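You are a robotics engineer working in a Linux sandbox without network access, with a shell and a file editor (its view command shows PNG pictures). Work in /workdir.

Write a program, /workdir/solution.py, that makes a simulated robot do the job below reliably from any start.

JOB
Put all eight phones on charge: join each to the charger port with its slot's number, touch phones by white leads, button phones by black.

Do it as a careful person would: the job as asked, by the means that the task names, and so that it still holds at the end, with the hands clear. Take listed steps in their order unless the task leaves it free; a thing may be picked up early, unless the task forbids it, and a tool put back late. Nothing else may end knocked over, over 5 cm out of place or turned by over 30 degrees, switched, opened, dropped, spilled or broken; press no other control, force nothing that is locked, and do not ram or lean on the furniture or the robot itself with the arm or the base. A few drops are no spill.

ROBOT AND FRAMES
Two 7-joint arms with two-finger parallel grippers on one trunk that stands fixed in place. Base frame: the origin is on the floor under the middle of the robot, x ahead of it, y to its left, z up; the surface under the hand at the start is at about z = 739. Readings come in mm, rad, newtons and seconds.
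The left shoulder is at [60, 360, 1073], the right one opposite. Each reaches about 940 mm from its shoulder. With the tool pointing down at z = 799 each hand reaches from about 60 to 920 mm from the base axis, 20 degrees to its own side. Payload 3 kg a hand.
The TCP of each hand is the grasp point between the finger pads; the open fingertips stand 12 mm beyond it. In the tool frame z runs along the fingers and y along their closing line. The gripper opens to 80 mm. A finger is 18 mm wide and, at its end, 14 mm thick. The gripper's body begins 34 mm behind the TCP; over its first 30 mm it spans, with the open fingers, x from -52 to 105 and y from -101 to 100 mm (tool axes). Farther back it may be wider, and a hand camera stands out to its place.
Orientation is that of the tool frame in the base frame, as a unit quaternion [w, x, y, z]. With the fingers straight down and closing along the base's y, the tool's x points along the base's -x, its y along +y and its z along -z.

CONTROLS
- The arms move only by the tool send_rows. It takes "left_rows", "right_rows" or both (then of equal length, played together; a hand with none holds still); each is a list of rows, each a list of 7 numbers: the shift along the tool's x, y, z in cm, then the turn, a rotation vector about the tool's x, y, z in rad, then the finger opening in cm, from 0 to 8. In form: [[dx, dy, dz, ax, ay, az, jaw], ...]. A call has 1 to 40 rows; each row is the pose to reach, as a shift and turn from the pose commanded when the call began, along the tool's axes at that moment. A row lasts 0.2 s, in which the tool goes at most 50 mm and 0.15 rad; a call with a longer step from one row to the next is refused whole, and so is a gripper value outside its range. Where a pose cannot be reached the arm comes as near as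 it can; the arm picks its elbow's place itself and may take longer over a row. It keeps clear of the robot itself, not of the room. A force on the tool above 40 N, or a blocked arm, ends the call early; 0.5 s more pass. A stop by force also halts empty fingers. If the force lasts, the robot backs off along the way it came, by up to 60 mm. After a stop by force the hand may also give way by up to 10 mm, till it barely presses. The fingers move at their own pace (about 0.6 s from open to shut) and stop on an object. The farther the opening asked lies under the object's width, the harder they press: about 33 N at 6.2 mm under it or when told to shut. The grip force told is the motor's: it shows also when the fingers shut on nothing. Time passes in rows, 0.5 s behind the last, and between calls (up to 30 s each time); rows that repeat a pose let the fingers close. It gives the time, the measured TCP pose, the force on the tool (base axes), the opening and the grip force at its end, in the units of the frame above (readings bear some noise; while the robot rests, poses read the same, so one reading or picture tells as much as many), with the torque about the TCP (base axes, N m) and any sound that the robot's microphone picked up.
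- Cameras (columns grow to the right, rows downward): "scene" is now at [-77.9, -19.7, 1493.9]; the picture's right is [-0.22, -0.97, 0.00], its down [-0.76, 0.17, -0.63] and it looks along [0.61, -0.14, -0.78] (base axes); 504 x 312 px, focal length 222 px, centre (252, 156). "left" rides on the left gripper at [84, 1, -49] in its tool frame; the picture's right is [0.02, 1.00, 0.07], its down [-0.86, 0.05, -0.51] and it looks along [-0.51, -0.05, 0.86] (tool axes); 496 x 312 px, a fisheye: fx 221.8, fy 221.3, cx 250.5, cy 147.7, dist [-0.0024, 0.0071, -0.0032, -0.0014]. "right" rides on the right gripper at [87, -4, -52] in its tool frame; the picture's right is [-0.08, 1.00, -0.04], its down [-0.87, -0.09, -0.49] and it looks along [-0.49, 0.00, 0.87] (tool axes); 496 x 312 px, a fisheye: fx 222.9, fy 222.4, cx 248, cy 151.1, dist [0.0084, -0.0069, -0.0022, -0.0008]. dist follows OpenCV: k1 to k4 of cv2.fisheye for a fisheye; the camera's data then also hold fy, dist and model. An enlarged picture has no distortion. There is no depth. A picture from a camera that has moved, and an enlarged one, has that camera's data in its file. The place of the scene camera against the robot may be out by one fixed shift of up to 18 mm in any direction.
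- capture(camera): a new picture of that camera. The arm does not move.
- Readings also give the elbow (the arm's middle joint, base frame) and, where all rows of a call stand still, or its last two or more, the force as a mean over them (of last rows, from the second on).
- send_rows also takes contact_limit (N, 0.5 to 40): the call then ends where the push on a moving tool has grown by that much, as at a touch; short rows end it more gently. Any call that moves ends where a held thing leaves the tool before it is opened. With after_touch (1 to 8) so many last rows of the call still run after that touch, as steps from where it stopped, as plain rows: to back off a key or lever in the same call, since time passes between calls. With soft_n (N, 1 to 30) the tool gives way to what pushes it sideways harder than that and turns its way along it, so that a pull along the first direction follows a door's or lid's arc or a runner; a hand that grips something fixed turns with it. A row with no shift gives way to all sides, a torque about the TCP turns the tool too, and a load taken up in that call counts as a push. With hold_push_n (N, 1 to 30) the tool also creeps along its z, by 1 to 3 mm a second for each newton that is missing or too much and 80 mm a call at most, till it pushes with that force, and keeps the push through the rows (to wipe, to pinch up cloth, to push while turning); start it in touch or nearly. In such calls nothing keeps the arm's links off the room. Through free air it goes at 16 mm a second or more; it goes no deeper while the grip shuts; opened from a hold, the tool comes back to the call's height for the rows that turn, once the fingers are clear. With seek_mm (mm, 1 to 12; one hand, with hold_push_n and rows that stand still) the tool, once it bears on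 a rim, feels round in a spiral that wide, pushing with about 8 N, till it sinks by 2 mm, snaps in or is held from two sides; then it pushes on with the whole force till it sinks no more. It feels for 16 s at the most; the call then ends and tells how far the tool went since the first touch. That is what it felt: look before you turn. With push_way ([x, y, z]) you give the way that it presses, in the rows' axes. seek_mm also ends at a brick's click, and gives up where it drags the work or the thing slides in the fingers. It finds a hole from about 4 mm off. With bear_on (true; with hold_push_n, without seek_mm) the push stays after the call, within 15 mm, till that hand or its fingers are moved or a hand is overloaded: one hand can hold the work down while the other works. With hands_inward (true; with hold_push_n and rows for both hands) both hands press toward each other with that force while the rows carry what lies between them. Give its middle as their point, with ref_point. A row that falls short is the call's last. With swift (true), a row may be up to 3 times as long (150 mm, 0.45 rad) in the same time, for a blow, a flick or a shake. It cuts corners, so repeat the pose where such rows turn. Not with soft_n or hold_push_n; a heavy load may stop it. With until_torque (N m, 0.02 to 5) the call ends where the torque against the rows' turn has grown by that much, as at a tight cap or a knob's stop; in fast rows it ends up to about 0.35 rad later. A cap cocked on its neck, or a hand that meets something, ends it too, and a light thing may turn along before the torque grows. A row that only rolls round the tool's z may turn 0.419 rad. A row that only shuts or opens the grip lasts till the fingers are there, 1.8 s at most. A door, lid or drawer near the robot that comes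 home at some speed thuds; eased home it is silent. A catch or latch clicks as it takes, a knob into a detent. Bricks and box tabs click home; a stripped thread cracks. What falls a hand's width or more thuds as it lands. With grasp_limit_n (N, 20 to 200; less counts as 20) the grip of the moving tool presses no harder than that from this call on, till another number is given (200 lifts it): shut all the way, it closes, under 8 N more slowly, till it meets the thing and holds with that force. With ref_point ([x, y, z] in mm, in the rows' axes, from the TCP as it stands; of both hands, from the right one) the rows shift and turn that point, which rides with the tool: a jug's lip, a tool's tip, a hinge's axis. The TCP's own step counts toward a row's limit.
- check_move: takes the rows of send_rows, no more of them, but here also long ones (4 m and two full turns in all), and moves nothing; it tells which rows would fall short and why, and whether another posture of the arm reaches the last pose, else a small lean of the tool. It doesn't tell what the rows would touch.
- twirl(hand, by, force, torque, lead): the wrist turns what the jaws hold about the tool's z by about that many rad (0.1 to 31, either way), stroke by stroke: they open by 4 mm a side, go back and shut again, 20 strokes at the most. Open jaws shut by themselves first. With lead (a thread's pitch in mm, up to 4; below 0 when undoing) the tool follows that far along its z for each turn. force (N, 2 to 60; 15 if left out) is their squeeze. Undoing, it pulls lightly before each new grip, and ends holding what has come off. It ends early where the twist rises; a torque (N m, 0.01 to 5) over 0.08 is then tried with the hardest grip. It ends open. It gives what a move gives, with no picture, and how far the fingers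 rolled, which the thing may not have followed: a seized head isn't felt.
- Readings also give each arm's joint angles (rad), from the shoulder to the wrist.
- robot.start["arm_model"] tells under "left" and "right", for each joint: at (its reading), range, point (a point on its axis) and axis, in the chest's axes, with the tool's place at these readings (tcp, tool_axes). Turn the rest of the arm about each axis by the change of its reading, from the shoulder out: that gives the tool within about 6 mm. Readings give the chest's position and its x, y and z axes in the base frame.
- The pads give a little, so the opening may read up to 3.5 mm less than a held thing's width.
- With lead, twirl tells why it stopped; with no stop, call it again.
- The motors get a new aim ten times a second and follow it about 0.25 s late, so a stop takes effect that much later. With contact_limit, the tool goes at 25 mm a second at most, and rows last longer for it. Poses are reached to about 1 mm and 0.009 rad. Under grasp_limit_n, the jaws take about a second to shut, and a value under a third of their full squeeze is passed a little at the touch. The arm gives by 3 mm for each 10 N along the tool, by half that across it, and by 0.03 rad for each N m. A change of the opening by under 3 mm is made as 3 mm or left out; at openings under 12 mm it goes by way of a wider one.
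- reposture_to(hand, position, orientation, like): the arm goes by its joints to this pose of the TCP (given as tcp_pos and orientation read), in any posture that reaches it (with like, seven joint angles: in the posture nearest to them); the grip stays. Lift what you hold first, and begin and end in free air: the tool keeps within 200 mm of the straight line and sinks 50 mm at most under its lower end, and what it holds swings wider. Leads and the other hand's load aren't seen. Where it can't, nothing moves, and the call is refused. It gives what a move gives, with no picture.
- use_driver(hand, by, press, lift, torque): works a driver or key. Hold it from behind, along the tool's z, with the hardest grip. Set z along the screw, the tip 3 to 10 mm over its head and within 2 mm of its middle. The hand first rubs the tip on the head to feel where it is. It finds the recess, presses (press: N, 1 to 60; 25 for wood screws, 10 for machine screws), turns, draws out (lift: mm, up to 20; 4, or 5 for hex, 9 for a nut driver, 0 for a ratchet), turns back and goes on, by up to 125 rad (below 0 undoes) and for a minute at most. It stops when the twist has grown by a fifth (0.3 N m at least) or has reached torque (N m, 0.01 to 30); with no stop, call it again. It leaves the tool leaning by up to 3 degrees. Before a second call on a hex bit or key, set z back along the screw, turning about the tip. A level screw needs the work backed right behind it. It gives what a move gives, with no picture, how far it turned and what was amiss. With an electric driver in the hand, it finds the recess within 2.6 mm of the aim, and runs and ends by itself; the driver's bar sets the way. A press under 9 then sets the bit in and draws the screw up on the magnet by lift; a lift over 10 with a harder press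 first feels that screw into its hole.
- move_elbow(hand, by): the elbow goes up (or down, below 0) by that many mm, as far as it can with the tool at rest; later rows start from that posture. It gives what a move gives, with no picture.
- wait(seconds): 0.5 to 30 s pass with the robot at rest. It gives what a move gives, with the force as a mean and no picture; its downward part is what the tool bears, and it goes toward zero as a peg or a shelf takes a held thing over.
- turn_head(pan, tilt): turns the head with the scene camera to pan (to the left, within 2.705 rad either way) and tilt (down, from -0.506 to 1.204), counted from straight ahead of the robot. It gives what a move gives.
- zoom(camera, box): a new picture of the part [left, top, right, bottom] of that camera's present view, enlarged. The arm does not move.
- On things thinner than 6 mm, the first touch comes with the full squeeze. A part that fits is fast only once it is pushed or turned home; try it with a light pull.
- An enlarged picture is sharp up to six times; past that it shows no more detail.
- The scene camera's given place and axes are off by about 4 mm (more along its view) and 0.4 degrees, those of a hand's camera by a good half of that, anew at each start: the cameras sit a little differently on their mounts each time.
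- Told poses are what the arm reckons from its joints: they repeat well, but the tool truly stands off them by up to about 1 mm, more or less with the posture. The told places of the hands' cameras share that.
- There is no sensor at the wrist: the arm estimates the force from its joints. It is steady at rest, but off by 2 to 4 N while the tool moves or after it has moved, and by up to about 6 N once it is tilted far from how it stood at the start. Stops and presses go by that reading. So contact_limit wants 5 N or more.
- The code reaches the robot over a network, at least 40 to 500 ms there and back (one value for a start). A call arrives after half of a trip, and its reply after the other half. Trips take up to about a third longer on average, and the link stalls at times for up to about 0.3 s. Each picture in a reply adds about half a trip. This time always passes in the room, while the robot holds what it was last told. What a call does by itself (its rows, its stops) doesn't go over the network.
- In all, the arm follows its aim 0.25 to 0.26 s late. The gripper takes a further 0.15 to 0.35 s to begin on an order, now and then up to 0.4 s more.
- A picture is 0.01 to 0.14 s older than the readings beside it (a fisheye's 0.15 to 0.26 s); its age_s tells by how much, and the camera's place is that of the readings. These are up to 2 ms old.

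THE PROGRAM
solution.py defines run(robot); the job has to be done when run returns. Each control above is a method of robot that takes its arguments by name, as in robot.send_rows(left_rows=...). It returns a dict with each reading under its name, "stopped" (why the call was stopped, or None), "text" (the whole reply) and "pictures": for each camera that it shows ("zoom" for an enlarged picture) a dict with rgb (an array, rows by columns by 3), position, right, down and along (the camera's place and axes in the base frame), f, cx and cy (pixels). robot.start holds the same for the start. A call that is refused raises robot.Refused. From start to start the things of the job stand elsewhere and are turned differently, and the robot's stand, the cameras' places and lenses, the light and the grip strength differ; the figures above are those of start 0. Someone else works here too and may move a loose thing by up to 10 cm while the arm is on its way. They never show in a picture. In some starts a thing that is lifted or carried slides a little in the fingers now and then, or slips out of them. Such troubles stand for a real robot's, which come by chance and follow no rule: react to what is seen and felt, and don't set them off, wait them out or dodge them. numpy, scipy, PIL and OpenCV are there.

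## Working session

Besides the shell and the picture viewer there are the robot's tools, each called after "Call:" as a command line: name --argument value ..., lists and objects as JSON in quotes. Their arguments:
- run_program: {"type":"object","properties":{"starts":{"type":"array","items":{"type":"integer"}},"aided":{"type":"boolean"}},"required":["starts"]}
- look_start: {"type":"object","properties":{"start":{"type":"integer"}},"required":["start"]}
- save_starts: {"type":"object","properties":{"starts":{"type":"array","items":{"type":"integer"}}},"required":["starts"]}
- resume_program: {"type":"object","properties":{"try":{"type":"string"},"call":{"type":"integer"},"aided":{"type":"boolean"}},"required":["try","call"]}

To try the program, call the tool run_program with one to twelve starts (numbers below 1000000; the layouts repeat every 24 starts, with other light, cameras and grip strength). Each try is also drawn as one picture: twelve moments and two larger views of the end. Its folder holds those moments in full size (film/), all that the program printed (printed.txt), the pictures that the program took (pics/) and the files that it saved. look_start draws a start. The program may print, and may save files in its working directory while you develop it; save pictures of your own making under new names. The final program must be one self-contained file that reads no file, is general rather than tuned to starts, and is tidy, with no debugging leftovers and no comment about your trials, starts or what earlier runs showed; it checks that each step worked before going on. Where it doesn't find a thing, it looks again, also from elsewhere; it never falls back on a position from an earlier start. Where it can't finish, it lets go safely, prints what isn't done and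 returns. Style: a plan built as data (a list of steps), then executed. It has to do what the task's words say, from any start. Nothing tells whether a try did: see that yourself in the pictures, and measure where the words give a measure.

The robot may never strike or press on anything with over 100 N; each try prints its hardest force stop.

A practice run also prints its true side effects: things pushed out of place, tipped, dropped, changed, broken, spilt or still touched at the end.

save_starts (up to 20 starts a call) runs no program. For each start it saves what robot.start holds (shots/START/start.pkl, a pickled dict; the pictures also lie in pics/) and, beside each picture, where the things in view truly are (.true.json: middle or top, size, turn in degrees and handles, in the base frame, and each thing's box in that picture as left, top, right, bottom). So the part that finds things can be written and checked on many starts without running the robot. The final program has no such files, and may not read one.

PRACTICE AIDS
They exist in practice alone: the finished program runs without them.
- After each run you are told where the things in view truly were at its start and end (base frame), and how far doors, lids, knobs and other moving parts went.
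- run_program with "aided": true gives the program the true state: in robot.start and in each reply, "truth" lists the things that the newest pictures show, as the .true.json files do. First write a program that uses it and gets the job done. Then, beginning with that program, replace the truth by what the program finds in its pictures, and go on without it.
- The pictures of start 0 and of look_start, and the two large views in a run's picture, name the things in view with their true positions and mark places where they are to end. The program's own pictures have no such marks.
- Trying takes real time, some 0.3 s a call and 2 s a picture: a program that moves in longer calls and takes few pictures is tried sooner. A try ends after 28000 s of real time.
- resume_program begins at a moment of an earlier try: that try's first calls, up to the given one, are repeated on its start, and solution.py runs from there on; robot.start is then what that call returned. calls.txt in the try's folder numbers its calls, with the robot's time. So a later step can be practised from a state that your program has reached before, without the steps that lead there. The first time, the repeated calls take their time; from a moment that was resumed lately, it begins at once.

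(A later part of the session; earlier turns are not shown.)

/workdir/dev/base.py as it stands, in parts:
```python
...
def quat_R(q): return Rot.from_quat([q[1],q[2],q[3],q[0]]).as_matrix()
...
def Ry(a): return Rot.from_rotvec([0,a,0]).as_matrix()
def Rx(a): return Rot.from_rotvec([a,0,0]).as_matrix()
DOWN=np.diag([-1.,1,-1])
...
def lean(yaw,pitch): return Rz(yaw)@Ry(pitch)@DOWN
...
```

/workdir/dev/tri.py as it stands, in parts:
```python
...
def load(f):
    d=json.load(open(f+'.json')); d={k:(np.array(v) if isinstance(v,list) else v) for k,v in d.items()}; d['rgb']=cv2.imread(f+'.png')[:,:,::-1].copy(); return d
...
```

View /workdir/pics/a.png

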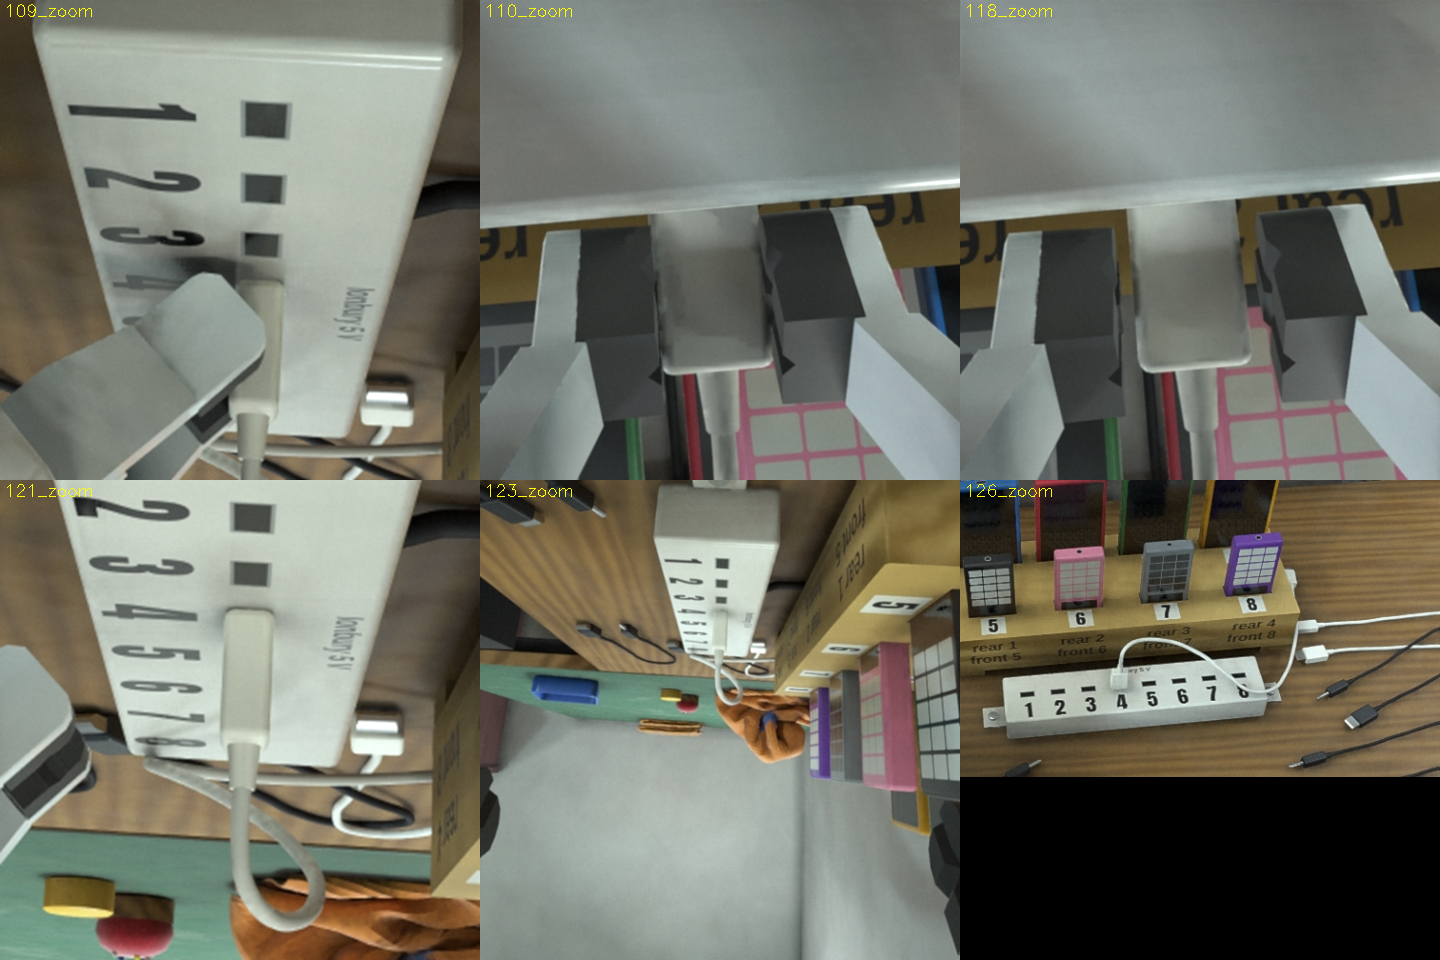

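```bash
cd /workdir; cat > dev/kin.py <<'EOF'
exec(open('/workdir/dev/base.py').read())
def skew(a): return np.array([[0,-a[2],a[1]],[a[2],0,-a[0]],[-a[1],a[0],0]])
class Kin:
    def __init__(s,m,chest):
        s.at=np.array(m['at']); s.lim=np.array(m['range']); s.pt=np.array(m['point'])+chest
        s.ax=np.array(m['axis']); s.ax/=np.linalg.norm(s.ax,axis=1)[:,None]
        s.tcp=np.array(m['tcp'])+chest; s.R0=np.array(m['tool_axes']).T
        s.K=[skew(a) for a in s.ax]; s.K2=[k@k for k in s.K]
    def fk(s,q):
        R=np.eye(3); t=np.zeros(3); P=[];A=[]
        for i in range(7):
            P.append(R@s.pt[i]+t); A.append(R@s.ax[i]); d=q[i]-s.at[i]
            R=R@(np.eye(3)+np.sin(d)*s.K[i]+(1-np.cos(d))*s.K2[i]); t=P[-1]-R@s.pt[i]
        return R@s.tcp+t,R@s.R0,np.array(P),np.array(A)
    def ik(s,q,p,R,it=20,W=np.ones(7)):
        q=q.copy()
        for _ in range(it):
            t,M,P,A=s.fk(q); e=np.r_[(p-t)/1000,Rot.from_matrix(R@M.T).as_rotvec()*.3]
            if np.linalg.norm(e)<1e-5: break
            J=np.vstack([np.cross(A,t-P).T/1000,A.T*.3]); w=W.copy()
            for _ in range(3):
                dq=w*(J.T@np.linalg.solve((J*w)@J.T+1e-5*np.eye(6),e))
                bad=((q+dq<s.lim[:,0])|(q+dq>s.lim[:,1]))&(w>0)
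                if not bad.any(): break
                w[bad]=0
            q=np.clip(q+dq*min(1,.2/np.abs(dq).max()),*s.lim.T)
        return q,np.linalg.norm(e)
    def line(s,q,p,R,**k):
        p0,R0,_,_=s.fk(q); rv=Rot.from_matrix(R@R0.T).as_rotvec(); p=np.array(p,float)
        n=int(max(np.linalg.norm(p-p0)/20,np.linalg.norm(rv)/.07))+1
        for i in range(1,n+1): q,e=s.ik(q,p0+(p-p0)*i/n,Rot.from_rotvec(rv*i/n).as_matrix()@R0,**k)
        return q,e
st=pickle.load(open('/workdir/shots/0/start.pkl','rb'))
KL,KR=[Kin(st['arm_model'][n],np.array(st['chest position'])) for n in('left','right')]
np.set_printoptions(precision=3,suppress=True,linewidth=160)
EOF
python3 - <<'EOF'
exec(open('/workdir/dev/kin.py').read())
V=Ry(.5)@DOWN
print(KL.line(KL.at,[350,350,1150],DOWN),'[0.428, -0.923, -0.29, 2.608, -0.225, 1.438, 0.278]')
q,_=KR.line(KR.at,[560,-230,1000],DOWN); print(q,'[0.021, -0.003, 0.234, 2.269, -0.003, 0.878, 0.258]')
q,_=KR.line(q,[520,-230,1000],V); print(q,'[0.014, 0.166, 0.225, 2.009, 0.084, 1.457, 0.213]')
q,_=KL.line(KL.at,[350,350,1150],DOWN); q,_=KL.line(q,[499.3,166.7,1041.3],quat_R([-0.175, 0.173, 0.686, -0.685])); print(q,'[2.042, -0.703, -1.948, 2.162, 0.78, 1.464, -0.674]')
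q,_=KL.line(KL.at,[400,200,1100],DOWN); q,_=KL.line(q,[487.3, 25.6, 875.4],quat_R([0.231, 0.701, 0.624, -0.257])); print(q,'[1.194, 0.354, -0.653, 2.3, 1.454, 0.824, -2.292]')
G=lean(np.radians(96)-np.pi,np.pi/4);I=lean(np.radians(-6.5),-np.pi/4)
q=KR.at
for p,R in [([500,-500,1050],G),([541.5,-472.8,859],G),([541.5,-472.8,755],G),([541.7,-492.9,888.7],G),([400,-450,900],I),([451,-201,868],I),([451,-201,818.8],I)]:
    q,e=KR.line(q,p,R); print(q,e)
print('[-1.103, -1.063, 2.061, 2.532, 2.702, 0.227, -1.244]')
EOF
```

```text
(array([ 0.44 , -0.923, -0.295,  2.605, -0.236,  1.442,  0.29 ]), np.float64(3.8287874505486645e-07)) [0.428, -0.923, -0.29, 2.608, -0.225, 1.438, 0.278]
[ 0.015 -0.005  0.24   2.271  0.002  0.876  0.254] [0.021, -0.003, 0.234, 2.269, -0.003, 0.878, 0.258]
[0.006 0.168 0.234 2.007 0.079 1.458 0.219] [0.014, 0.166, 0.225, 2.009, 0.084, 1.457, 0.213]
[ 2.05  -0.692 -1.959  2.16   0.789  1.471 -0.681] [2.042, -0.703, -1.948, 2.162, 0.78, 1.464, -0.674]
[ 1.216  0.361 -0.679  2.3    1.463  0.833 -2.295] [1.194, 0.354, -0.653, 2.3, 1.454, 0.824, -2.292]
[-0.356  0.046 -0.204  2.106  0.598  1.55   0.714] 7.15305277366511e-08
[-0.314  0.431 -0.133  2.103  0.756  1.222  0.522] 2.8256139553803574e-07
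[-0.33   0.672 -0.099  2.027  0.832  1.1    0.401] 1.9241562184893154e-07
[-0.332  0.392 -0.158  2.072  0.717  1.292  0.547] 2.518273892885337e-07
[-0.323 -0.251  0.106  2.876  2.801  0.284 -2.871] 4.0888557523184805e-06
[-1.121 -0.788  1.907  2.528  2.858  0.087 -1.685] 8.387274893707551e-07
[-1.178 -0.96   2.055  2.505  2.86   0.183 -1.514] 3.341770806698605e-06
[-1.103, -1.063, 2.061, 2.532, 2.702, 0.227, -1.244]
```

```bash
cd /workdir; python3 - <<'EOF'
exec(open('/workdir/dev/kin.py').read())
ph=np.radians(40); th=np.radians(50)
q0,_=KR.line(KR.at,[400,-450,1000],DOWN)
def marg(K,q): return np.min(np.minimum(q-K.lim[:,0],K.lim[:,1]-q))
for name,vias in [('direct',[]),('outward',[lean(np.radians(-60),-ph)]),('side',[Rx(-.6)@DOWN,Rx(-.6)@lean(0,-ph)])]:
  print(name)
  for p in [(420,-400,786),(420,-250,786),(500,-250,786),(450,-100,786),(450,70,786),(510,-430,882),(600,-430,916),(660,-200,916),(660,70,916)]:
    q=q0
    for R in vias: q,e=KR.line(q,[400,p[1]-100,900],R)
    q,e=KR.line(q,np.array(p)+[-40,0,60],lean(0,-ph))
    q,e=KR.line(q,p,lean(0,-ph)); t,M,P,A=KR.fk(q)
    print(p,q.round(2),'%.4f'%e,'m %.2f'%marg(KR,q),'elbow',P[3].round(0),'wrist',P[4].round(0))
print('grasp')
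for p in [(300,-400,755),(330,-600,755),(330,-150,755),(550,-480,755),(700,-480,755),(700,-200,755)]:
  for al in [115,90,45,0,-45,-90,-135,-180]:
    yaw=np.radians(al-180 if al>=70 else al+180)
    q=q0
    if yaw>2: q,e=KR.line(q,np.array(p)+[0,0,250],lean(yaw/2,0))
    q,e=KR.line(q,np.array(p)+[0,0,250],lean(yaw,0))
    q,e=KR.line(q,np.array(p)+[0,0,150],lean(yaw,th))
    q,e=KR.line(q,p,lean(yaw,th)); t,M,P,A=KR.fk(q)
    print(p,al,q.round(2),'%.4f'%e,'m %.2f'%marg(KR,q),'wrist',P[4].round(0),A[5].round(1))
EOF
```

```text
direct
(420, -400, 786) [-2.04 -0.44  2.15  2.79  2.82  0.63 -2.52] 0.0000 m 0.04 elbow [ 202. -234. 1339.] wrist [ 342. -349.  991.]
(420, -250, 786) [-1.12 -1.06  2.1   2.69  2.76  0.47 -1.4 ] 0.0000 m 0.10 elbow [  -3.  -63. 1193.] wrist [ 276. -163.  935.]
(500, -250, 786) [ 1.04  0.54 -0.63  2.75  0.15 -0.57  0.39] 0.0477 m 0.01 elbow [ 213. -195. 1310.] wrist [ 319. -271.  940.]
(450, -100, 786) [-1.56 -0.77  2.45  2.66  0.33 -0.51  0.8 ] 0.0000 m 0.06 elbow [ 110.  -95. 1257.] wrist [ 270. -163.  905.]
(450, 70, 786) [-1.28 -0.93  2.25  2.29 -0.04 -0.07  1.35] 0.0000 m 0.51 elbow [  40.  -69. 1220.] wrist [302. -16. 932.]
(510, -430, 882) [ 1.91 -0.33 -2.09  2.85  0.17 -0.53 -0.48] 0.0120 m 0.04 elbow [ 175. -469. 1359.] wrist [ 322. -394. 1003.]
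(600, -430, 916) [ 2.14 -0.37 -2.18  2.58  0.47 -0.41 -0.69] 0.0000 m 0.17 elbow [ 202. -457. 1351.] wrist [ 415. -374. 1031.]
(660, -200, 916) [-0.37  0.41  0.56  2.13 -1.79  0.27  1.78] 0.0000 m 0.29 elbow [ 254. -387. 1335.] wrist [ 541. -286. 1086.]
(660, 70, 916) [ 0.2   0.68  0.53  1.71 -1.43  0.66  1.68] 0.0000 m 0.40 elbow [ 301. -268. 1273.] wrist [ 534.  -17. 1081.]
outward
(420, -400, 786) [-2.22 -0.21  1.96  3.02 -0.56 -0.51  0.37] 0.0965 m 0.01 elbow [ 179. -329. 1376.] wrist [ 254. -425. 1002.]
(420, -250, 786) [-1.34 -0.68  1.94  3.02 -0.2  -0.55  1.05] 0.0651 m 0.02 elbow [  83. -126. 1300.] wrist [ 246. -290.  982.]
(500, -250, 786) [-2.17 -0.58  2.59  2.71  0.14 -0.56  0.45] 0.0400 m 0.01 elbow [ 226. -194. 1300.] wrist [ 326. -265.  927.]
(450, -100, 786) [-1.31 -1.    2.08  2.66 -0.37 -0.52  1.55] 0.0000 m 0.06 elbow [  56.  -64. 1211.] wrist [ 315. -188.  943.]
(450, 70, 786) [-1.3  -0.91  2.23  2.28 -0.34 -0.06  1.59] 0.0000 m 0.48 elbow [  49.  -72. 1226.] wrist [318. -18. 946.]
(510, -430, 882) [-1.15  0.24  0.92  2.87 -0.04 -0.53 -0.27] 0.0162 m 0.04 elbow [ 170. -446. 1368.] wrist [ 313. -409. 1005.]
(600, -430, 916) [-2.64 -0.39  2.27  2.49 -0.95 -0.55  0.82] 0.0000 m 0.03 elbow [ 239. -333. 1345.] wrist [ 421. -494. 1036.]
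(660, -200, 916) [-2.13 -0.53  2.24  2.24 -0.96 -0.25  1.34] 0.0000 m 0.33 elbow [ 223. -223. 1321.] wrist [ 511. -285. 1061.]
(660, 70, 916) [-1.86 -0.75  2.43  1.83 -0.19  0.19  1.01] 0.0000 m 0.43 elbow [ 187. -126. 1262.] wrist [ 491.   -5. 1045.]
side
(420, -400, 786) [ 1.41 -0.85 -2.05  2.77 -2.86  0.59  1.87] 0.0000 m 0.00 elbow [  89. -631. 1254.] wrist [ 307. -484.  961.]
(420, -250, 786) [ 1.89 -0.9  -1.98  2.83 -2.6   0.97  2.07] 0.0000 m 0.01 elbow [ 216. -591. 1244.] wrist [ 319. -327.  972.]
(500, -250, 786) [ 2.07 -0.84 -2.06  2.59 -2.52  0.81  2.07] 0.0000 m 0.01 elbow [ 250. -553. 1256.] wrist [ 399. -327.  972.]
(450, -100, 786) [ 1.87  1.08 -1.13  2.64 -0.54 -0.55  1.74] 0.0000 m 0.03 elbow [  44.  -56. 1192.] wrist [ 328. -187.  954.]
(450, 70, 786) [ 1.74  0.85 -0.9   2.2  -0.92  0.    2.07] 0.0000 m 0.00 elbow [  77.  -83. 1244.] wrist [349.  -7. 972.]
(510, -430, 882) [ 1.52 -0.47 -1.9   2.52 -2.63  0.19  2.05] 0.0000 m 0.03 elbow [ 130. -530. 1343.] wrist [ 408. -508. 1066.]
(600, -430, 916) [ 1.93 -0.42 -2.23  2.26 -2.29  0.06  1.82] 0.0000 m 0.26 elbow [ 183. -501. 1341.] wrist [ 484. -515. 1089.]
(660, -200, 916) [-0.59  0.49  0.82  2.14 -1.83  0.38  1.73] 0.0000 m 0.34 elbow [ 259. -422. 1325.] wrist [ 538. -287. 1084.]
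(660, 70, 916) [ 0.17  0.7   0.57  1.71 -1.46  0.68  1.68] 0.0000 m 0.39 elbow [ 305. -273. 1271.] wrist [ 534.  -17. 1081.]
grasp
(300, -400, 755) 115 [-0.61  0.4   0.14  2.68  0.58  0.9   0.11] 0.0000 m 0.36 wrist [ 335. -497.  955.] [0.9 0.5 0.1]
(300, -400, 755) 90 [-0.75  0.37  0.19  2.77  0.96  0.82  0.06] 0.0000 m 0.27 wrist [ 295. -502.  955.] [1. 0. 0.]
(300, -400, 755) 45 [ 1.08 -1.1  -2.69  2.78 -2.01 -0.1  -3.64] 0.0000 m 0.00 wrist [ 123. -517.  829.] [-0.4  0.8  0.4]
(300, -400, 755) 0 [ 0.24 -1.45 -2.74  2.91 -2.77  0.4  -3.  ] 0.0376 m 0.09 wrist [  93. -454.  838.] [-0.2  1.  -0.1]
(300, -400, 755) -45 [-1.83 -0.57  2.35  2.95 -2.21  0.59  0.54] 0.0000 m 0.09 wrist [ 254. -290.  946.] [-0.4 -0.8  0.4]
(300, -400, 755) -90 [ 2.09 -0.87 -2.07  2.83 -1.7   1.63  0.08] 0.0000 m 0.21 wrist [ 307. -298.  955.] [-1.  -0.1  0.1]
(300, -400, 755) -135 [ 0.46  0.42 -0.29  2.68 -0.48  0.86 -0.17] 0.0000 m 0.36 wrist [ 362. -317.  954.] [-0.6  0.8 -0.1]
(300, -400, 755) -180 [ 0.4   0.49 -0.43  2.56  0.16  1.02 -0.23] 0.0000 m 0.48 wrist [ 403. -380.  954.] [ 0.1  1.  -0.2]
(330, -600, 755) 115 [-0.63  0.61 -0.19  2.19  0.35  1.24  0.02] 0.0000 m 0.85 wrist [ 372. -693.  955.] [0.9 0.4 0. ]
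(330, -600, 755) 90 [-0.71  0.57 -0.21  2.28  0.64  1.18  0.11] 0.0000 m 0.75 wrist [ 321. -702.  955.] [1.  0.1 0.1]
(330, -600, 755) 45 [ 0.56 -1.61 -2.    2.64 -1.5   0.9  -3.64] 0.1539 m 0.01 wrist [ 212. -628.  932.] [-0.   0.9  0.4]
(330, -600, 755) 0 [ 1.21 -0.91 -2.73  2.66 -1.27 -0.55 -3.63] 0.0363 m 0.01 wrist [ 116. -595.  841.] [0.3 0.9 0.4]
(330, -600, 755) -45 [ 1.15 -0.56 -2.1   2.86 -2.86  0.88 -0.69] 0.0394 m 0.00 wrist [ 232. -544.  976.] [-0.9 -0.2 -0.4]
(330, -600, 755) -90 [-0.41  0.39 -0.06  2.7  -2.01  0.83 -0.05] 0.0000 m 0.34 wrist [ 325. -498.  955.] [-1.  0. -0.]
(330, -600, 755) -135 [-0.31  0.47 -0.12  2.5  -1.05  0.9  -0.23] 0.0000 m 0.53 wrist [ 389. -513.  954.] [-0.6  0.8 -0.2]
(330, -600, 755) -180 [-0.37  0.57 -0.16  2.27 -0.36  1.11 -0.24] 0.0000 m 0.77 wrist [ 434. -579.  953.] [ 0.2  1.  -0.2]
(330, -150, 755) 115 [0.08 0.43 0.26 2.63 1.34 0.78 0.15] 0.0000 m 0.41 wrist [ 362. -249.  955.] [0.9 0.5 0.1]
(330, -150, 755) 90 [0.09 0.39 0.27 2.72 1.91 0.76 0.  ] 0.0000 m 0.31 wrist [ 330. -252.  955.] [1. 0. 0.]
(330, -150, 755) 45 [ 1.7  -1.44 -2.26  2.8  -2.85  0.65 -2.12] 0.0431 m 0.02 wrist [ 282. -338.  888.] [-0.8 -0.1 -0.6]
(330, -150, 755) 0 [ 0.57  0.37  0.29  2.8  -2.26  0.96 -0.07] 0.0000 m 0.24 wrist [ 228. -156.  955.] [-0.  -1.  -0.1]
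(330, -150, 755) -45 [ 0.37  0.51  0.56  2.59 -1.45  1.15 -0.1 ] 0.0000 m 0.45 wrist [252. -84. 955.] [-0.7 -0.7 -0.1]
(330, -150, 755) -90 [ 0.49  0.56  0.37  2.35 -0.76  1.19 -0.04] 0.0000 m 0.69 wrist [326. -48. 955.] [-1.  0. -0.]
(330, -150, 755) -135 [ 0.35  0.61  0.32  2.23 -0.26  1.23  0.12] 0.0000 m 0.81 wrist [410. -85. 955.] [-0.8  0.6  0.1]
(330, -150, 755) -180 [0.17 0.57 0.29 2.32 0.23 1.08 0.28] 0.0000 m 0.72 wrist [ 434. -174.  953.] [-0.2  1.   0.2]
(550, -480, 755) 115 [-0.48  0.8   0.06  1.79  0.5   1.31  0.39] 0.0000 m 0.93 wrist [ 565. -590.  950.] [0.7 0.6 0.3]
(550, -480, 755) 90 [-0.56  0.71  0.1   2.    0.8   1.08  0.47] 0.0000 m 1.02 wrist [ 510. -588.  948.] [0.9 0.3 0.3]
(550, -480, 755) 45 [ 1.21 -1.72 -2.12  2.3  -1.68  0.48 -3.65] 0.0249 m 0.00 wrist [ 369. -572.  837.] [-0.3  0.9  0.3]
(550, -480, 755) 0 [ 2.05 -0.83 -2.55  2.47 -0.34 -0.53 -3.63] 0.0754 m 0.02 wrist [ 372. -495.  881.] [0.3 0.9 0.4]
(550, -480, 755) -45 [-0.05  0.53 -0.09  2.35 -2.34  0.65 -0.2 ] 0.0000 m 0.53 wrist [ 465. -420.  954.] [-0.8 -0.6 -0.2]
(550, -480, 755) -90 [ 0.17  0.62 -0.2   2.2  -1.23  0.81 -0.46] 0.0000 m 0.83 wrist [ 511. -372.  948.] [-0.9  0.3 -0.3]
(550, -480, 755) -135 [ 0.08  0.77 -0.12  1.86 -0.55  1.23 -0.44] 0.0000 m 0.95 wrist [ 599. -377.  949.] [-0.4  0.8 -0.3]
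(550, -480, 755) -180 [-0.14  0.9  -0.05  1.57 -0.11  1.53 -0.14] 0.0000 m 0.83 wrist [ 653. -468.  955.] [ 0.1  1.  -0.1]
(700, -480, 755) 115 [-0.45  1.24  0.15  0.96  0.43  1.61  0.66] 0.0000 m 0.49 wrist [ 700. -606.  941.] [0.6 0.7 0.5]
(700, -480, 755) 90 [-0.55  1.02  0.22  1.42  0.65  1.19  0.78] 0.0000 m 0.70 wrist [ 638. -598.  936.] [0.7 0.5 0.5]
(700, -480, 755) 45 [-1.47  1.68  1.13  1.89 -1.46  0.39 -3.65] 0.0316 m 0.00 wrist [ 511. -566.  841.] [-0.3  0.9  0.3]
(700, -480, 755) 0 [-0.59  0.95  0.34  2.04 -0.19 -0.55 -3.44] 0.0262 m 0.02 wrist [ 502. -467.  843.] [0.2 1.  0.2]
(700, -480, 755) -45 [ 0.32  0.86 -0.51  1.83 -1.95  0.27 -0.38] 0.0000 m 0.84 wrist [ 602. -428.  951.] [-0.8 -0.5 -0.3]
(700, -480, 755) -90 [ 0.3   0.92 -0.36  1.68 -0.84  0.83 -0.84] 0.0000 m 0.80 wrist [ 634. -359.  933.] [-0.7  0.5 -0.6]
(700, -480, 755) -135 [ 0.1   1.23 -0.2   0.99 -0.41  1.58 -0.67] 0.0000 m 0.50 wrist [ 742. -360.  941.] [-0.3  0.8 -0.5]
(700, -480, 755) -180 [-0.13  1.25 -0.05  0.64 -0.09  2.01 -0.17] 0.0960 m 0.48 wrist [ 769. -461. 1054.] [ 0.1  1.  -0.1]
(700, -200, 755) 115 [-0.25  1.09  0.41  1.38  0.46  1.16  0.88] 0.0000 m 0.64 wrist [ 691. -339.  931.] [0.4 0.7 0.6]
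(700, -200, 755) 90 [-0.39  0.99  0.55  1.7   0.68  0.7   0.95] 0.0000 m 0.74 wrist [ 628. -326.  927.] [0.6 0.5 0.6]
(700, -200, 755) 45 [-0.53  1.13  0.62  1.98 -0.63 -0.38 -3.64] 0.0000 m 0.00 wrist [ 523. -317.  829.] [-0.4  0.8  0.4]
(700, -200, 755) 0 [ 0.96  1.12 -0.75  2.05 -0.1  -0.57 -2.22] 0.0123 m 0.00 wrist [ 510. -263.  860.] [-0.5  0.6 -0.6]
(700, -200, 755) -45 [ 0.45  0.83 -0.09  1.79 -1.43  0.73 -0.73] 0.0000 m 0.90 wrist [ 576. -159.  938.] [-0.8 -0.2 -0.5]
(700, -200, 755) -90 [ 0.51  1.06 -0.09  1.31 -0.71  1.31 -0.74] 0.0000 m 0.66 wrist [641. -83. 938.] [-0.7  0.4 -0.5]
(700, -200, 755) -135 [ 0.34  1.38  0.08  0.48 -0.41  2.02 -0.44] 0.0724 m 0.35 wrist [ 732. -109. 1025.] [-0.4  0.8 -0.3]
(700, -200, 755) -180 [0.19 1.29 0.01 0.48 0.13 2.12 0.22] 0.1297 m 0.38 wrist [ 766. -221. 1089.] [-0.2  1.   0.1]<string>:26: RuntimeWarning: divide by zero encountered in scalar divide
```

```bash
cd /workdir; python3 - <<'EOF' 2>/dev/null
exec(open('/workdir/dev/kin.py').read())
ph=np.radians(40)
def marg(K,q): return np.min(np.minimum(q-K.lim[:,0],K.lim[:,1]-q))
rng=np.random.default_rng(0)
for p in [(420,-400,786),(420,-300,786),(420,-200,786),(500,-250,786),(450,-100,786),(450,70,786),(510,-430,882),(540,-250,882),(600,-430,916),(620,-250,916)]:
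    best={}
    for k in range(250):
        q,e=KR.ik(rng.uniform(*KR.lim.T),np.array(p,float),lean(0,-ph),it=60)
        if e>1e-4: continue
        t,M,P,A=KR.fk(q)
        if P[3][2]<1050: continue
        key=(int(np.sign(q[1])),'in' if P[3][1]>(P[4][1]-360)/2 else 'out',int(np.round(q[4]/2.2)),int(q[6]>0))
        if key not in best or marg(KR,q)>best[key][0]: best[key]=(marg(KR,q),q,P)
    print(p)
    for key,(m,q,P) in sorted(best.items(),key=lambda t:-t[1][0])[:6]: print('   ',key,'m %.2f'%m,q.round(2),'elbow',P[3].round(0),'wrist',P[4].round(0))
EOF
```

```text
(420, -400, 786)
    (1, 'out', -1, 1) m 0.11 [-2.05  1.31  1.02  2.83 -2.75  0.77  1.24] elbow [ -23. -674. 1114.] wrist [ 265. -483.  926.]
(420, -300, 786)
    (1, 'out', -1, 1) m 0.15 [-1.52  1.01  1.13  2.85 -2.71  0.92  1.86] elbow [ 149. -643. 1211.] wrist [ 306. -384.  961.]
    (-1, 'in', 1, 0) m 0.13 [-1.09 -1.24  2.11  2.8   2.74  0.69 -1.26] elbow [ -23.  -50. 1135.] wrist [ 266. -216.  927.]
    (-1, 'out', -1, 1) m 0.12 [ 1.51 -1.21 -2.05  2.88 -2.74  1.01  1.65] elbow [ 113. -673. 1151.] wrist [ 293. -388.  949.]
(420, -200, 786)
    (1, 'out', -1, 0) m 0.22 [ 0.16  0.27  0.26  2.67 -2.5   0.55 -3.43] elbow [ 215. -313. 1357.] wrist [ 352. -225.  999.]
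    (-1, 'in', -1, 0) m 0.22 [-1.96 -0.35  2.5   2.62 -2.64  0.39 -3.03] elbow [ 171. -221. 1347.] wrist [ 354. -190. 1001.]
    (1, 'in', 1, 0) m 0.05 [ 1.99  0.96 -1.02  2.58  2.81  0.31 -1.49] elbow [   8.  -73. 1219.] wrist [ 281. -112.  940.]
(500, -250, 786)
    (1, 'in', 1, 0) m 0.29 [ 1.85  1.22 -1.08  2.53  2.57  0.57 -1.24] elbow [  43.  -42. 1144.] wrist [ 345. -167.  926.]
    (1, 'out', -1, 1) m 0.24 [-1.41  1.47  1.16  2.67 -2.63  1.17  1.53] elbow [ 185. -662. 1073.] wrist [ 364. -338.  942.]
    (-1, 'in', 1, 0) m 0.22 [-1.4  -1.06  2.09  2.5   2.64  0.47 -1.46] elbow [  80.  -57. 1193.] wrist [ 360. -162.  939.]
    (1, 'out', -1, 0) m 0.08 [-0.22  0.39  0.42  2.5  -2.64  0.47 -3.57] elbow [ 252. -369. 1337.] wrist [ 428. -287.  996.]
    (1, 'in', -1, 0) m 0.06 [ 0.54  0.38 -0.26  2.45 -2.81  0.36 -3.17] elbow [ 234. -281. 1338.] wrist [ 434. -252. 1001.]
    (-1, 'out', -1, 0) m 0.03 [ 2.83 -0.4  -2.65  2.5  -2.62  0.49 -3.62] elbow [ 254. -381. 1335.] wrist [ 427. -290.  995.]
(450, -100, 786)
    (1, 'in', -1, 0) m 0.48 [ 1.44  0.57 -0.77  2.35 -2.38  0.18 -3.07] elbow [ 145. -149. 1307.] wrist [ 384.  -93. 1001.]
    (-1, 'in', 1, 0) m 0.45 [-1.13 -1.08  2.19  2.34  2.42  0.16 -0.96] elbow [  -6.  -59. 1181.] wrist [278. -28. 912.]
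    (1, 'in', 1, 0) m 0.42 [ 2.19  1.3  -1.03  2.42  2.22  0.36 -0.56] elbow [ -66.  -62. 1116.] wrist [260. -53. 897.]
    (-1, 'in', -1, 0) m 0.42 [-1.64 -0.61  2.32  2.33 -2.45  0.15 -2.96] elbow [ 135. -137. 1300.] wrist [ 383.  -84. 1000.]
    (1, 'out', -1, 0) m 0.06 [ 0.47  0.38  0.14  2.46 -2.18  0.51 -3.59] elbow [ 227. -263. 1336.] wrist [ 378. -138.  996.]
    (1, 'in', 0, 1) m 0.04 [ 1.51  0.73 -0.6   2.65  0.46 -0.53  0.66] elbow [ 123. -102. 1263.] wrist [ 264. -154.  900.]
(450, 70, 786)
    (1, 'in', 1, 1) m 0.63 [ 2.    1.1  -0.87  2.17  1.12  0.06  0.4 ] elbow [  -9.  -56. 1169.] wrist [255.  35. 893.]
    (-1, 'in', 0, 1) m 0.51 [-1.26 -0.95  2.29  2.28  0.27 -0.07  1.09] elbow [  31.  -66. 1212.] wrist [285.  -8. 918.]
    (1, 'in', 0, 1) m 0.51 [ 1.87  0.94 -0.88  2.29  0.05 -0.07  1.27] elbow [  38.  -68. 1218.] wrist [297. -14. 928.]
    (1, 'in', 1, 0) m 0.18 [ 1.58  0.97 -0.53  1.73  2.47 -0.39 -1.22] elbow [  98.  -59. 1192.] wrist [294. 153. 925.]
    (-1, 'in', 1, 0) m 0.18 [-1.57 -0.96  2.64  1.73  2.41 -0.4  -1.17] elbow [ 101.  -60. 1194.] wrist [291. 151. 923.]
    (-1, 'in', -1, 0) m 0.15 [-1.31 -1.21  2.02  1.77 -2.24 -0.42 -2.64] elbow [  51.  -43. 1151.] wrist [376. 113. 994.]
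(510, -430, 882)
    (-1, 'out', -1, 1) m 0.42 [ 1.29 -0.88 -1.79  2.62 -2.31  0.46  1.4 ] elbow [  67. -627. 1261.] wrist [ 366. -517. 1031.]
    (1, 'in', 1, 0) m 0.40 [ 1.12  0.22 -1.15  2.56  2.46  0.28 -2.37] elbow [ 172. -302. 1374.] wrist [ 425. -369. 1081.]
    (-1, 'in', 1, 0) m 0.38 [-1.66 -0.68  1.71  2.65  2.27  0.6  -1.84] elbow [ 161. -161. 1311.] wrist [ 395. -345. 1056.]
    (1, 'out', -1, 1) m 0.16 [-2.04  1.57  1.35  2.72 -2.29  0.98  0.87] elbow [ -11. -678. 1055.] wrist [ 334. -497. 1004.]
    (1, 'out', 1, 0) m 0.02 [-0.7   0.12  0.56  2.48  2.84  0.14 -3.  ] elbow [ 171. -397. 1378.] wrist [ 444. -417. 1096.]
(540, -250, 882)
    (1, 'in', 1, 0) m 0.45 [ 1.93  1.27 -1.35  2.56  2.19  0.69 -0.97] elbow [  27.  -44. 1148.] wrist [ 369. -177. 1009.]
    (-1, 'in', 1, 0) m 0.44 [-1.51 -0.63  1.98  2.42  2.42  0.19 -1.66] elbow [ 123. -144. 1309.] wrist [ 413. -162. 1046.]
    (-1, 'out', -1, 1) m 0.43 [ 1.79 -1.01 -1.72  2.59 -2.22  0.89  1.65] elbow [ 199. -610. 1231.] wrist [ 412. -338. 1045.]
    (1, 'out', -1, 1) m 0.42 [-1.38  1.17  1.43  2.61 -2.25  1.01  1.56] elbow [ 195. -636. 1185.] wrist [ 406. -338. 1040.]
    (-1, 'in', -1, 0) m 0.15 [-2.32 -0.23  2.53  2.36 -2.71  0.09 -3.31] elbow [ 189. -292. 1365.] wrist [ 473. -265. 1096.]
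    (1, 'in', -1, 0) m 0.15 [ 0.82  0.23 -0.61  2.36 -2.72  0.09 -3.31] elbow [ 189. -292. 1365.] wrist [ 473. -265. 1096.]
(600, -430, 916)
    (-1, 'out', -1, 1) m 0.67 [ 1.57 -0.76 -1.87  2.37 -2.06  0.36  1.33] elbow [ 139. -595. 1286.] wrist [ 451. -515. 1061.]
    (1, 'in', 1, 0) m 0.66 [ 1.18  0.52 -1.21  2.38  2.05  0.39 -1.74] elbow [ 200. -221. 1333.] wrist [ 478. -343. 1084.]
    (-1, 'in', 1, 0) m 0.61 [-1.8  -0.84  1.75  2.42  2.06  0.66 -1.54] elbow [ 194. -138. 1272.] wrist [ 465. -342. 1073.]
    (1, 'out', 1, 0) m 0.38 [-0.19  0.23  0.15  2.21  2.49 -0.   -2.54] elbow [ 212. -376. 1362.] wrist [ 522. -380. 1121.]
    (-1, 'out', 0, 0) m 0.19 [ 2.42 -0.28 -2.56  2.61  0.03 -0.39 -0.25] elbow [ 204. -427. 1359.] wrist [ 402. -409. 1020.]
    (1, 'out', 0, 0) m 0.13 [-1.09  0.45  1.1   2.55  0.69 -0.45 -0.93] elbow [ 204. -478. 1342.] wrist [ 426. -360. 1041.]
(620, -250, 916)
    (1, 'in', 1, 0) m 0.74 [ 1.58  0.84 -1.24  2.29  1.97  0.36 -1.15] elbow [ 135. -105. 1263.] wrist [ 459. -170. 1051.]
    (-1, 'in', 1, 0) m 0.74 [-1.55 -0.86  1.9   2.3   1.97  0.37 -1.14] elbow [ 133. -102. 1260.] wrist [ 459. -170. 1051.]
    (1, 'out', -1, 1) m 0.52 [-1.2   0.88  1.36  2.35 -2.04  0.74  1.56] elbow [ 228. -568. 1261.] wrist [ 486. -338. 1074.]
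    (-1, 'out', -1, 1) m 0.34 [ 1.86 -1.38 -1.64  2.4  -2.18  1.13  1.33] elbow [ 227. -636. 1126.] wrist [ 471. -335. 1061.]
    (1, 'in', 0, 1) m 0.24 [ 0.94  0.37 -0.76  2.52 -0.16 -0.33  0.48] elbow [ 205. -256. 1347.] wrist [ 427. -291. 1024.]
    (1, 'in', 0, 0) m 0.23 [ 0.64  0.31 -0.33  2.5   0.39 -0.34 -0.05] elbow [ 213. -280. 1350.] wrist [ 420. -245. 1018.]
```

```bash
cd /workdir; cat > dev/bkin.py <<'EOF'
exec(open('/workdir/dev/kin.py').read())
def bfk(s,Q):
    n=len(Q); R=np.tile(np.eye(3),(n,1,1)); t=np.zeros((n,3)); P=[];A=[]
    for i in range(7):
        P.append(R@s.pt[i]+t); A.append(R@s.ax[i]); d=(Q[:,i]-s.at[i])[:,None,None]
        R=R@(np.eye(3)+np.sin(d)*s.K[i]+(1-np.cos(d))*s.K2[i]); t=P[-1]-R@s.pt[i]
    return R@s.tcp+t,R@s.R0,np.stack(P,1),np.stack(A,1)
def bik(s,Q,p,R,it=60,centre=0.):
    Q=Q.copy()
    for k in range(it):
        t,M,P,A=bfk(s,Q); e=np.hstack([(p-t)/1000,Rot.from_matrix(R@M.transpose(0,2,1)).as_rotvec()*.3])
        J=np.concatenate([np.cross(A,t[:,None]-P)/1000,A*.3],2).transpose(0,2,1)
        lo=Q-s.lim[:,0]; hi=s.lim[:,1]-Q
        g=(np.exp(-lo*8)-np.exp(-hi*8)); g=g/(np.abs(g).max(1,keepdims=True)+1e-3)*(centre if k<it-8 else 0)
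        dq=g+(J.transpose(0,2,1)@np.linalg.solve(J@J.transpose(0,2,1)+1e-5*np.eye(6),(e-(J@g[...,None])[...,0])[...,None]))[...,0]
        Q=np.clip(Q+dq*np.minimum(1,.3/(np.abs(dq).max(1,keepdims=True)+1e-9)),*s.lim.T)
    return Q,np.linalg.norm(e,axis=1),P
def best(K,p,R,n=100):
    Q,e,P=bik(K,np.random.default_rng(0).uniform(*K.lim.T,size=(n,7)),np.array(p,float),R,it=80,centre=.1)
    m=np.minimum(Q-K.lim[:,0],K.lim[:,1]-Q).min(1); m[(e>1e-4)|(P[:,3,2]<950)]=-1
    i=m.argmax(); return m[i],Q[i],P[i]
EOF
python3 - <<'EOF' 2>/dev/null
exec(open('/workdir/dev/bkin.py').read())
ys=[-420,-340,-260,-180,-100,0,150,300,400]
for name,R in [('phi40',lean(0,-.7)),('phi35',lean(0,-.61)),('phi25',lean(0,-.44)),('phi15',lean(0,-.26)),('top70',lean(np.pi,1.22))]:
    print(name,ys)
    for x in [380,420,460,500]:
        print('  ',x,np.array([best(KR,(x,y,786),R)[0] for y in ys]).round(2))
EOF
```

```text
phi40 [-420, -340, -260, -180, -100, 0, 150, 300, 400]
   380 [0.1  0.   0.18 0.35 0.53 0.6  0.7  0.59 0.38]
   420 [ 0.15  0.1   0.2   0.37  0.55  0.62  0.7   0.57 -1.  ]
   460 [ 0.21  0.17  0.24  0.38  0.56  0.63  0.69  0.56 -1.  ]
   500 [ 0.27  0.24  0.29  0.41  0.57  0.62  0.69  0.54 -1.  ]
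phi35 [-420, -340, -260, -180, -100, 0, 150, 300, 400]
   380 [0.17 0.14 0.22 0.37 0.55 0.65 0.76 0.62 0.4 ]
   420 [ 0.26  0.23  0.31  0.44  0.61  0.68  0.75  0.62 -1.  ]
   460 [ 0.35  0.32  0.37  0.5   0.68  0.69  0.74  0.6  -1.  ]
   500 [ 0.42  0.4   0.45  0.55  0.72  0.68  0.74  0.58 -1.  ]
phi25 [-420, -340, -260, -180, -100, 0, 150, 300, 400]
   380 [0.24 0.25 0.3  0.42 0.57 0.64 0.85 0.71 0.36]
   420 [ 0.37  0.35  0.4   0.5   0.6   0.7   0.85  0.7  -1.  ]
   460 [ 0.48  0.46  0.5   0.59  0.65  0.78  0.85  0.69 -1.  ]
   500 [ 0.59  0.57  0.6   0.67  0.73  0.8   0.86  0.64 -1.  ]
phi15 [-420, -340, -260, -180, -100, 0, 150, 300, 400]
   380 [ 0.37  0.35  0.4   0.49  0.46  0.65  0.96  0.8  -1.  ]
   420 [ 0.46  0.45  0.49  0.44  0.54  0.73  0.96  0.76 -1.  ]
   460 [ 0.52  0.53  0.51  0.53  0.63  0.8   0.97  0.7  -1.  ]
   500 [ 0.55  0.55  0.56  0.62  0.73  0.88  0.97  0.61 -1.  ]
top70 [-420, -340, -260, -180, -100, 0, 150, 300, 400]
   380 [0.2  0.13 0.2  0.32 0.46 0.64 1.   0.7  0.23]
   420 [ 0.24  0.19  0.27  0.39  0.53  0.7   0.97  0.67 -1.  ]
   460 [ 0.25  0.21  0.32  0.46  0.6   0.76  0.95  0.63 -1.  ]
   500 [ 0.17  0.12  0.23  0.42  0.62  0.84  0.91  0.58 -1.  ]
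```

Call:
save_starts --starts '[8,9,10,11,12,13]'

```text
shots/8: start.pkl, pics/000_scene.true.json, pics/000_right.true.json, pics/000_left.true.json
shots/9: start.pkl, pics/000_scene.true.json, pics/000_right.true.json, pics/000_left.true.json
shots/10: start.pkl, pics/000_scene.true.json, pics/000_right.true.json, pics/000_left.true.json
shots/11: start.pkl, pics/000_scene.true.json, pics/000_right.true.json, pics/000_left.true.json
shots/12: start.pkl, pics/000_scene.true.json, pics/000_right.true.json, pics/000_left.true.json
shots/13: start.pkl, pics/000_scene.true.json, pics/000_right.true.json, pics/000_left.true.json
```

```bash
cd /workdir; python3 - <<'EOF'
import pickle,numpy as np,cv2,json
ims=[]
for i in range(14):
    st=pickle.load(open(f'shots/{i}/start.pkl','rb')); p=st['pictures']['scene']
    z=min(t['foot_top_z'][0] for t in json.load(open(f'shots/{i}/pics/000_scene.true.json'))['things'] if 'foot_top_z' in t)
    X,Y=np.meshgrid(np.arange(900,180,-2.5),np.arange(480,-760,-2.5),indexing='ij')
    v=(np.dstack([X,Y,X*0+z+29])-p['position'])@np.column_stack([p['right'],p['down'],p['along']])
    im=cv2.remap(p['rgb'][:,:,::-1],(p['cx']+p['f']*v[...,0]/v[...,2]).astype('f4'),(p['cy']+p['f']*v[...,1]/v[...,2]).astype('f4'),cv2.INTER_CUBIC)
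    for x in (400,500): cv2.line(im,(0,int((900-x)/2.5)),(500,int((900-x)/2.5)),(0,255,255),1)
    for y in (0,-360): cv2.line(im,(int((480-y)/2.5),0),(int((480-y)/2.5),500),(0,255,255),1)
    aim=p['position']+p['along']*(z-p['position'][2])/p['along'][2]
    print(i,z,aim.round(),st['left_tcp_pos'],st['right_tcp_pos'],st['left_orientation'],st['right_orientation'])
    cv2.putText(im,str(i),(5,20),0,.7,(0,0,255),2); ims.append(im)
ims+=[im*0]*2
cv2.imwrite('pics/a.png',np.vstack([np.hstack(ims[k:k+4]) for k in range(0,16,4)]))
EOF
```

```text
0 739.0 [ 519. -156.  739.] [333.1, 45.4, 1163.4] [503.4, -424.8, 1087.2] [0.0, 0.0, 1.0, -0.001] [0.0, 0.0, 1.0, 0.0]
1 748.0 [ 475. -239.  748.] [334.6, 29.7, 1124.0] [495.1, -382.6, 1178.0] [0.001, 0.0, 1.0, 0.0] [0.0, 0.0, 1.0, 0.0]
2 743.0 [534.  31. 743.] [542.5, 316.9, 1179.2] [654.1, -141.7, 1105.2] [0.0, 0.001, 1.0, 0.0] [-0.001, 0.001, 1.0, 0.0]
3 738.0 [500. -10. 738.] [623.6, 271.2, 1101.7] [552.4, -282.6, 1137.6] [0.0, 0.0, 1.0, 0.0] [-0.001, 0.0, 1.0, 0.0]
4 749.0 [ 572. -181.  749.] [554.2, 166.6, 1133.2] [491.7, -311.8, 1186.7] [0.0, 0.001, 1.0, 0.001] [0.0, 0.0, 1.0, 0.0]
5 740.0 [ 422. -213.  740.] [332.5, 49.2, 1119.7] [521.0, -348.0, 1165.2] [0.0, -0.001, 1.0, 0.0] [0.0, 0.0, 1.0, 0.0]
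6 748.0 [ 541. -123.  748.] [503.2, 141.2, 1081.6] [571.9, -286.8, 1109.0] [0.0, 0.0, 1.0, 0.0] [-0.001, -0.001, 1.0, 0.0]
7 734.0 [504. -86. 734.] [615.5, 213.8, 1155.4] [514.0, -189.9, 1075.2] [-0.001, 0.0, 1.0, 0.0] [-0.001, 0.001, 1.0, 0.0]
8 745.0 [455. -86. 745.] [563.3, 354.2, 1162.4] [666.1, -177.4, 1126.1] [0.0, 0.0, 1.0, 0.0] [0.0, -0.001, 1.0, 0.0]
9 744.0 [539. -41. 744.] [494.6, 272.9, 1180.5] [526.0, -150.8, 1163.1] [0.0, 0.0, 1.0, 0.0] [0.0, 0.0, 1.0, 0.001]
10 737.0 [ 489. -109.  737.] [483.7, 224.1, 1159.4] [581.0, -216.5, 1084.8] [0.0, 0.0, 1.0, 0.0] [0.0, 0.0, 1.0, 0.0]
11 739.0 [554. -96. 739.] [552.1, 284.9, 1087.6] [588.4, -265.8, 1147.0] [0.001, -0.001, 1.0, 0.0] [-0.001, 0.002, 1.0, 0.0]
12 734.0 [ 562. -148.  734.] [507.7, 198.9, 1130.0] [603.6, -326.3, 1151.8] [0.0, 0.0, 1.0, 0.0] [0.0, 0.0, 1.0, 0.001]
13 736.0 [ 561. -216.  736.] [526.9, 104.9, 1079.2] [502.5, -287.8, 1138.7] [0.0, 0.0, 1.0, 0.0] [0.0, 0.001, 1.0, 0.001]
```

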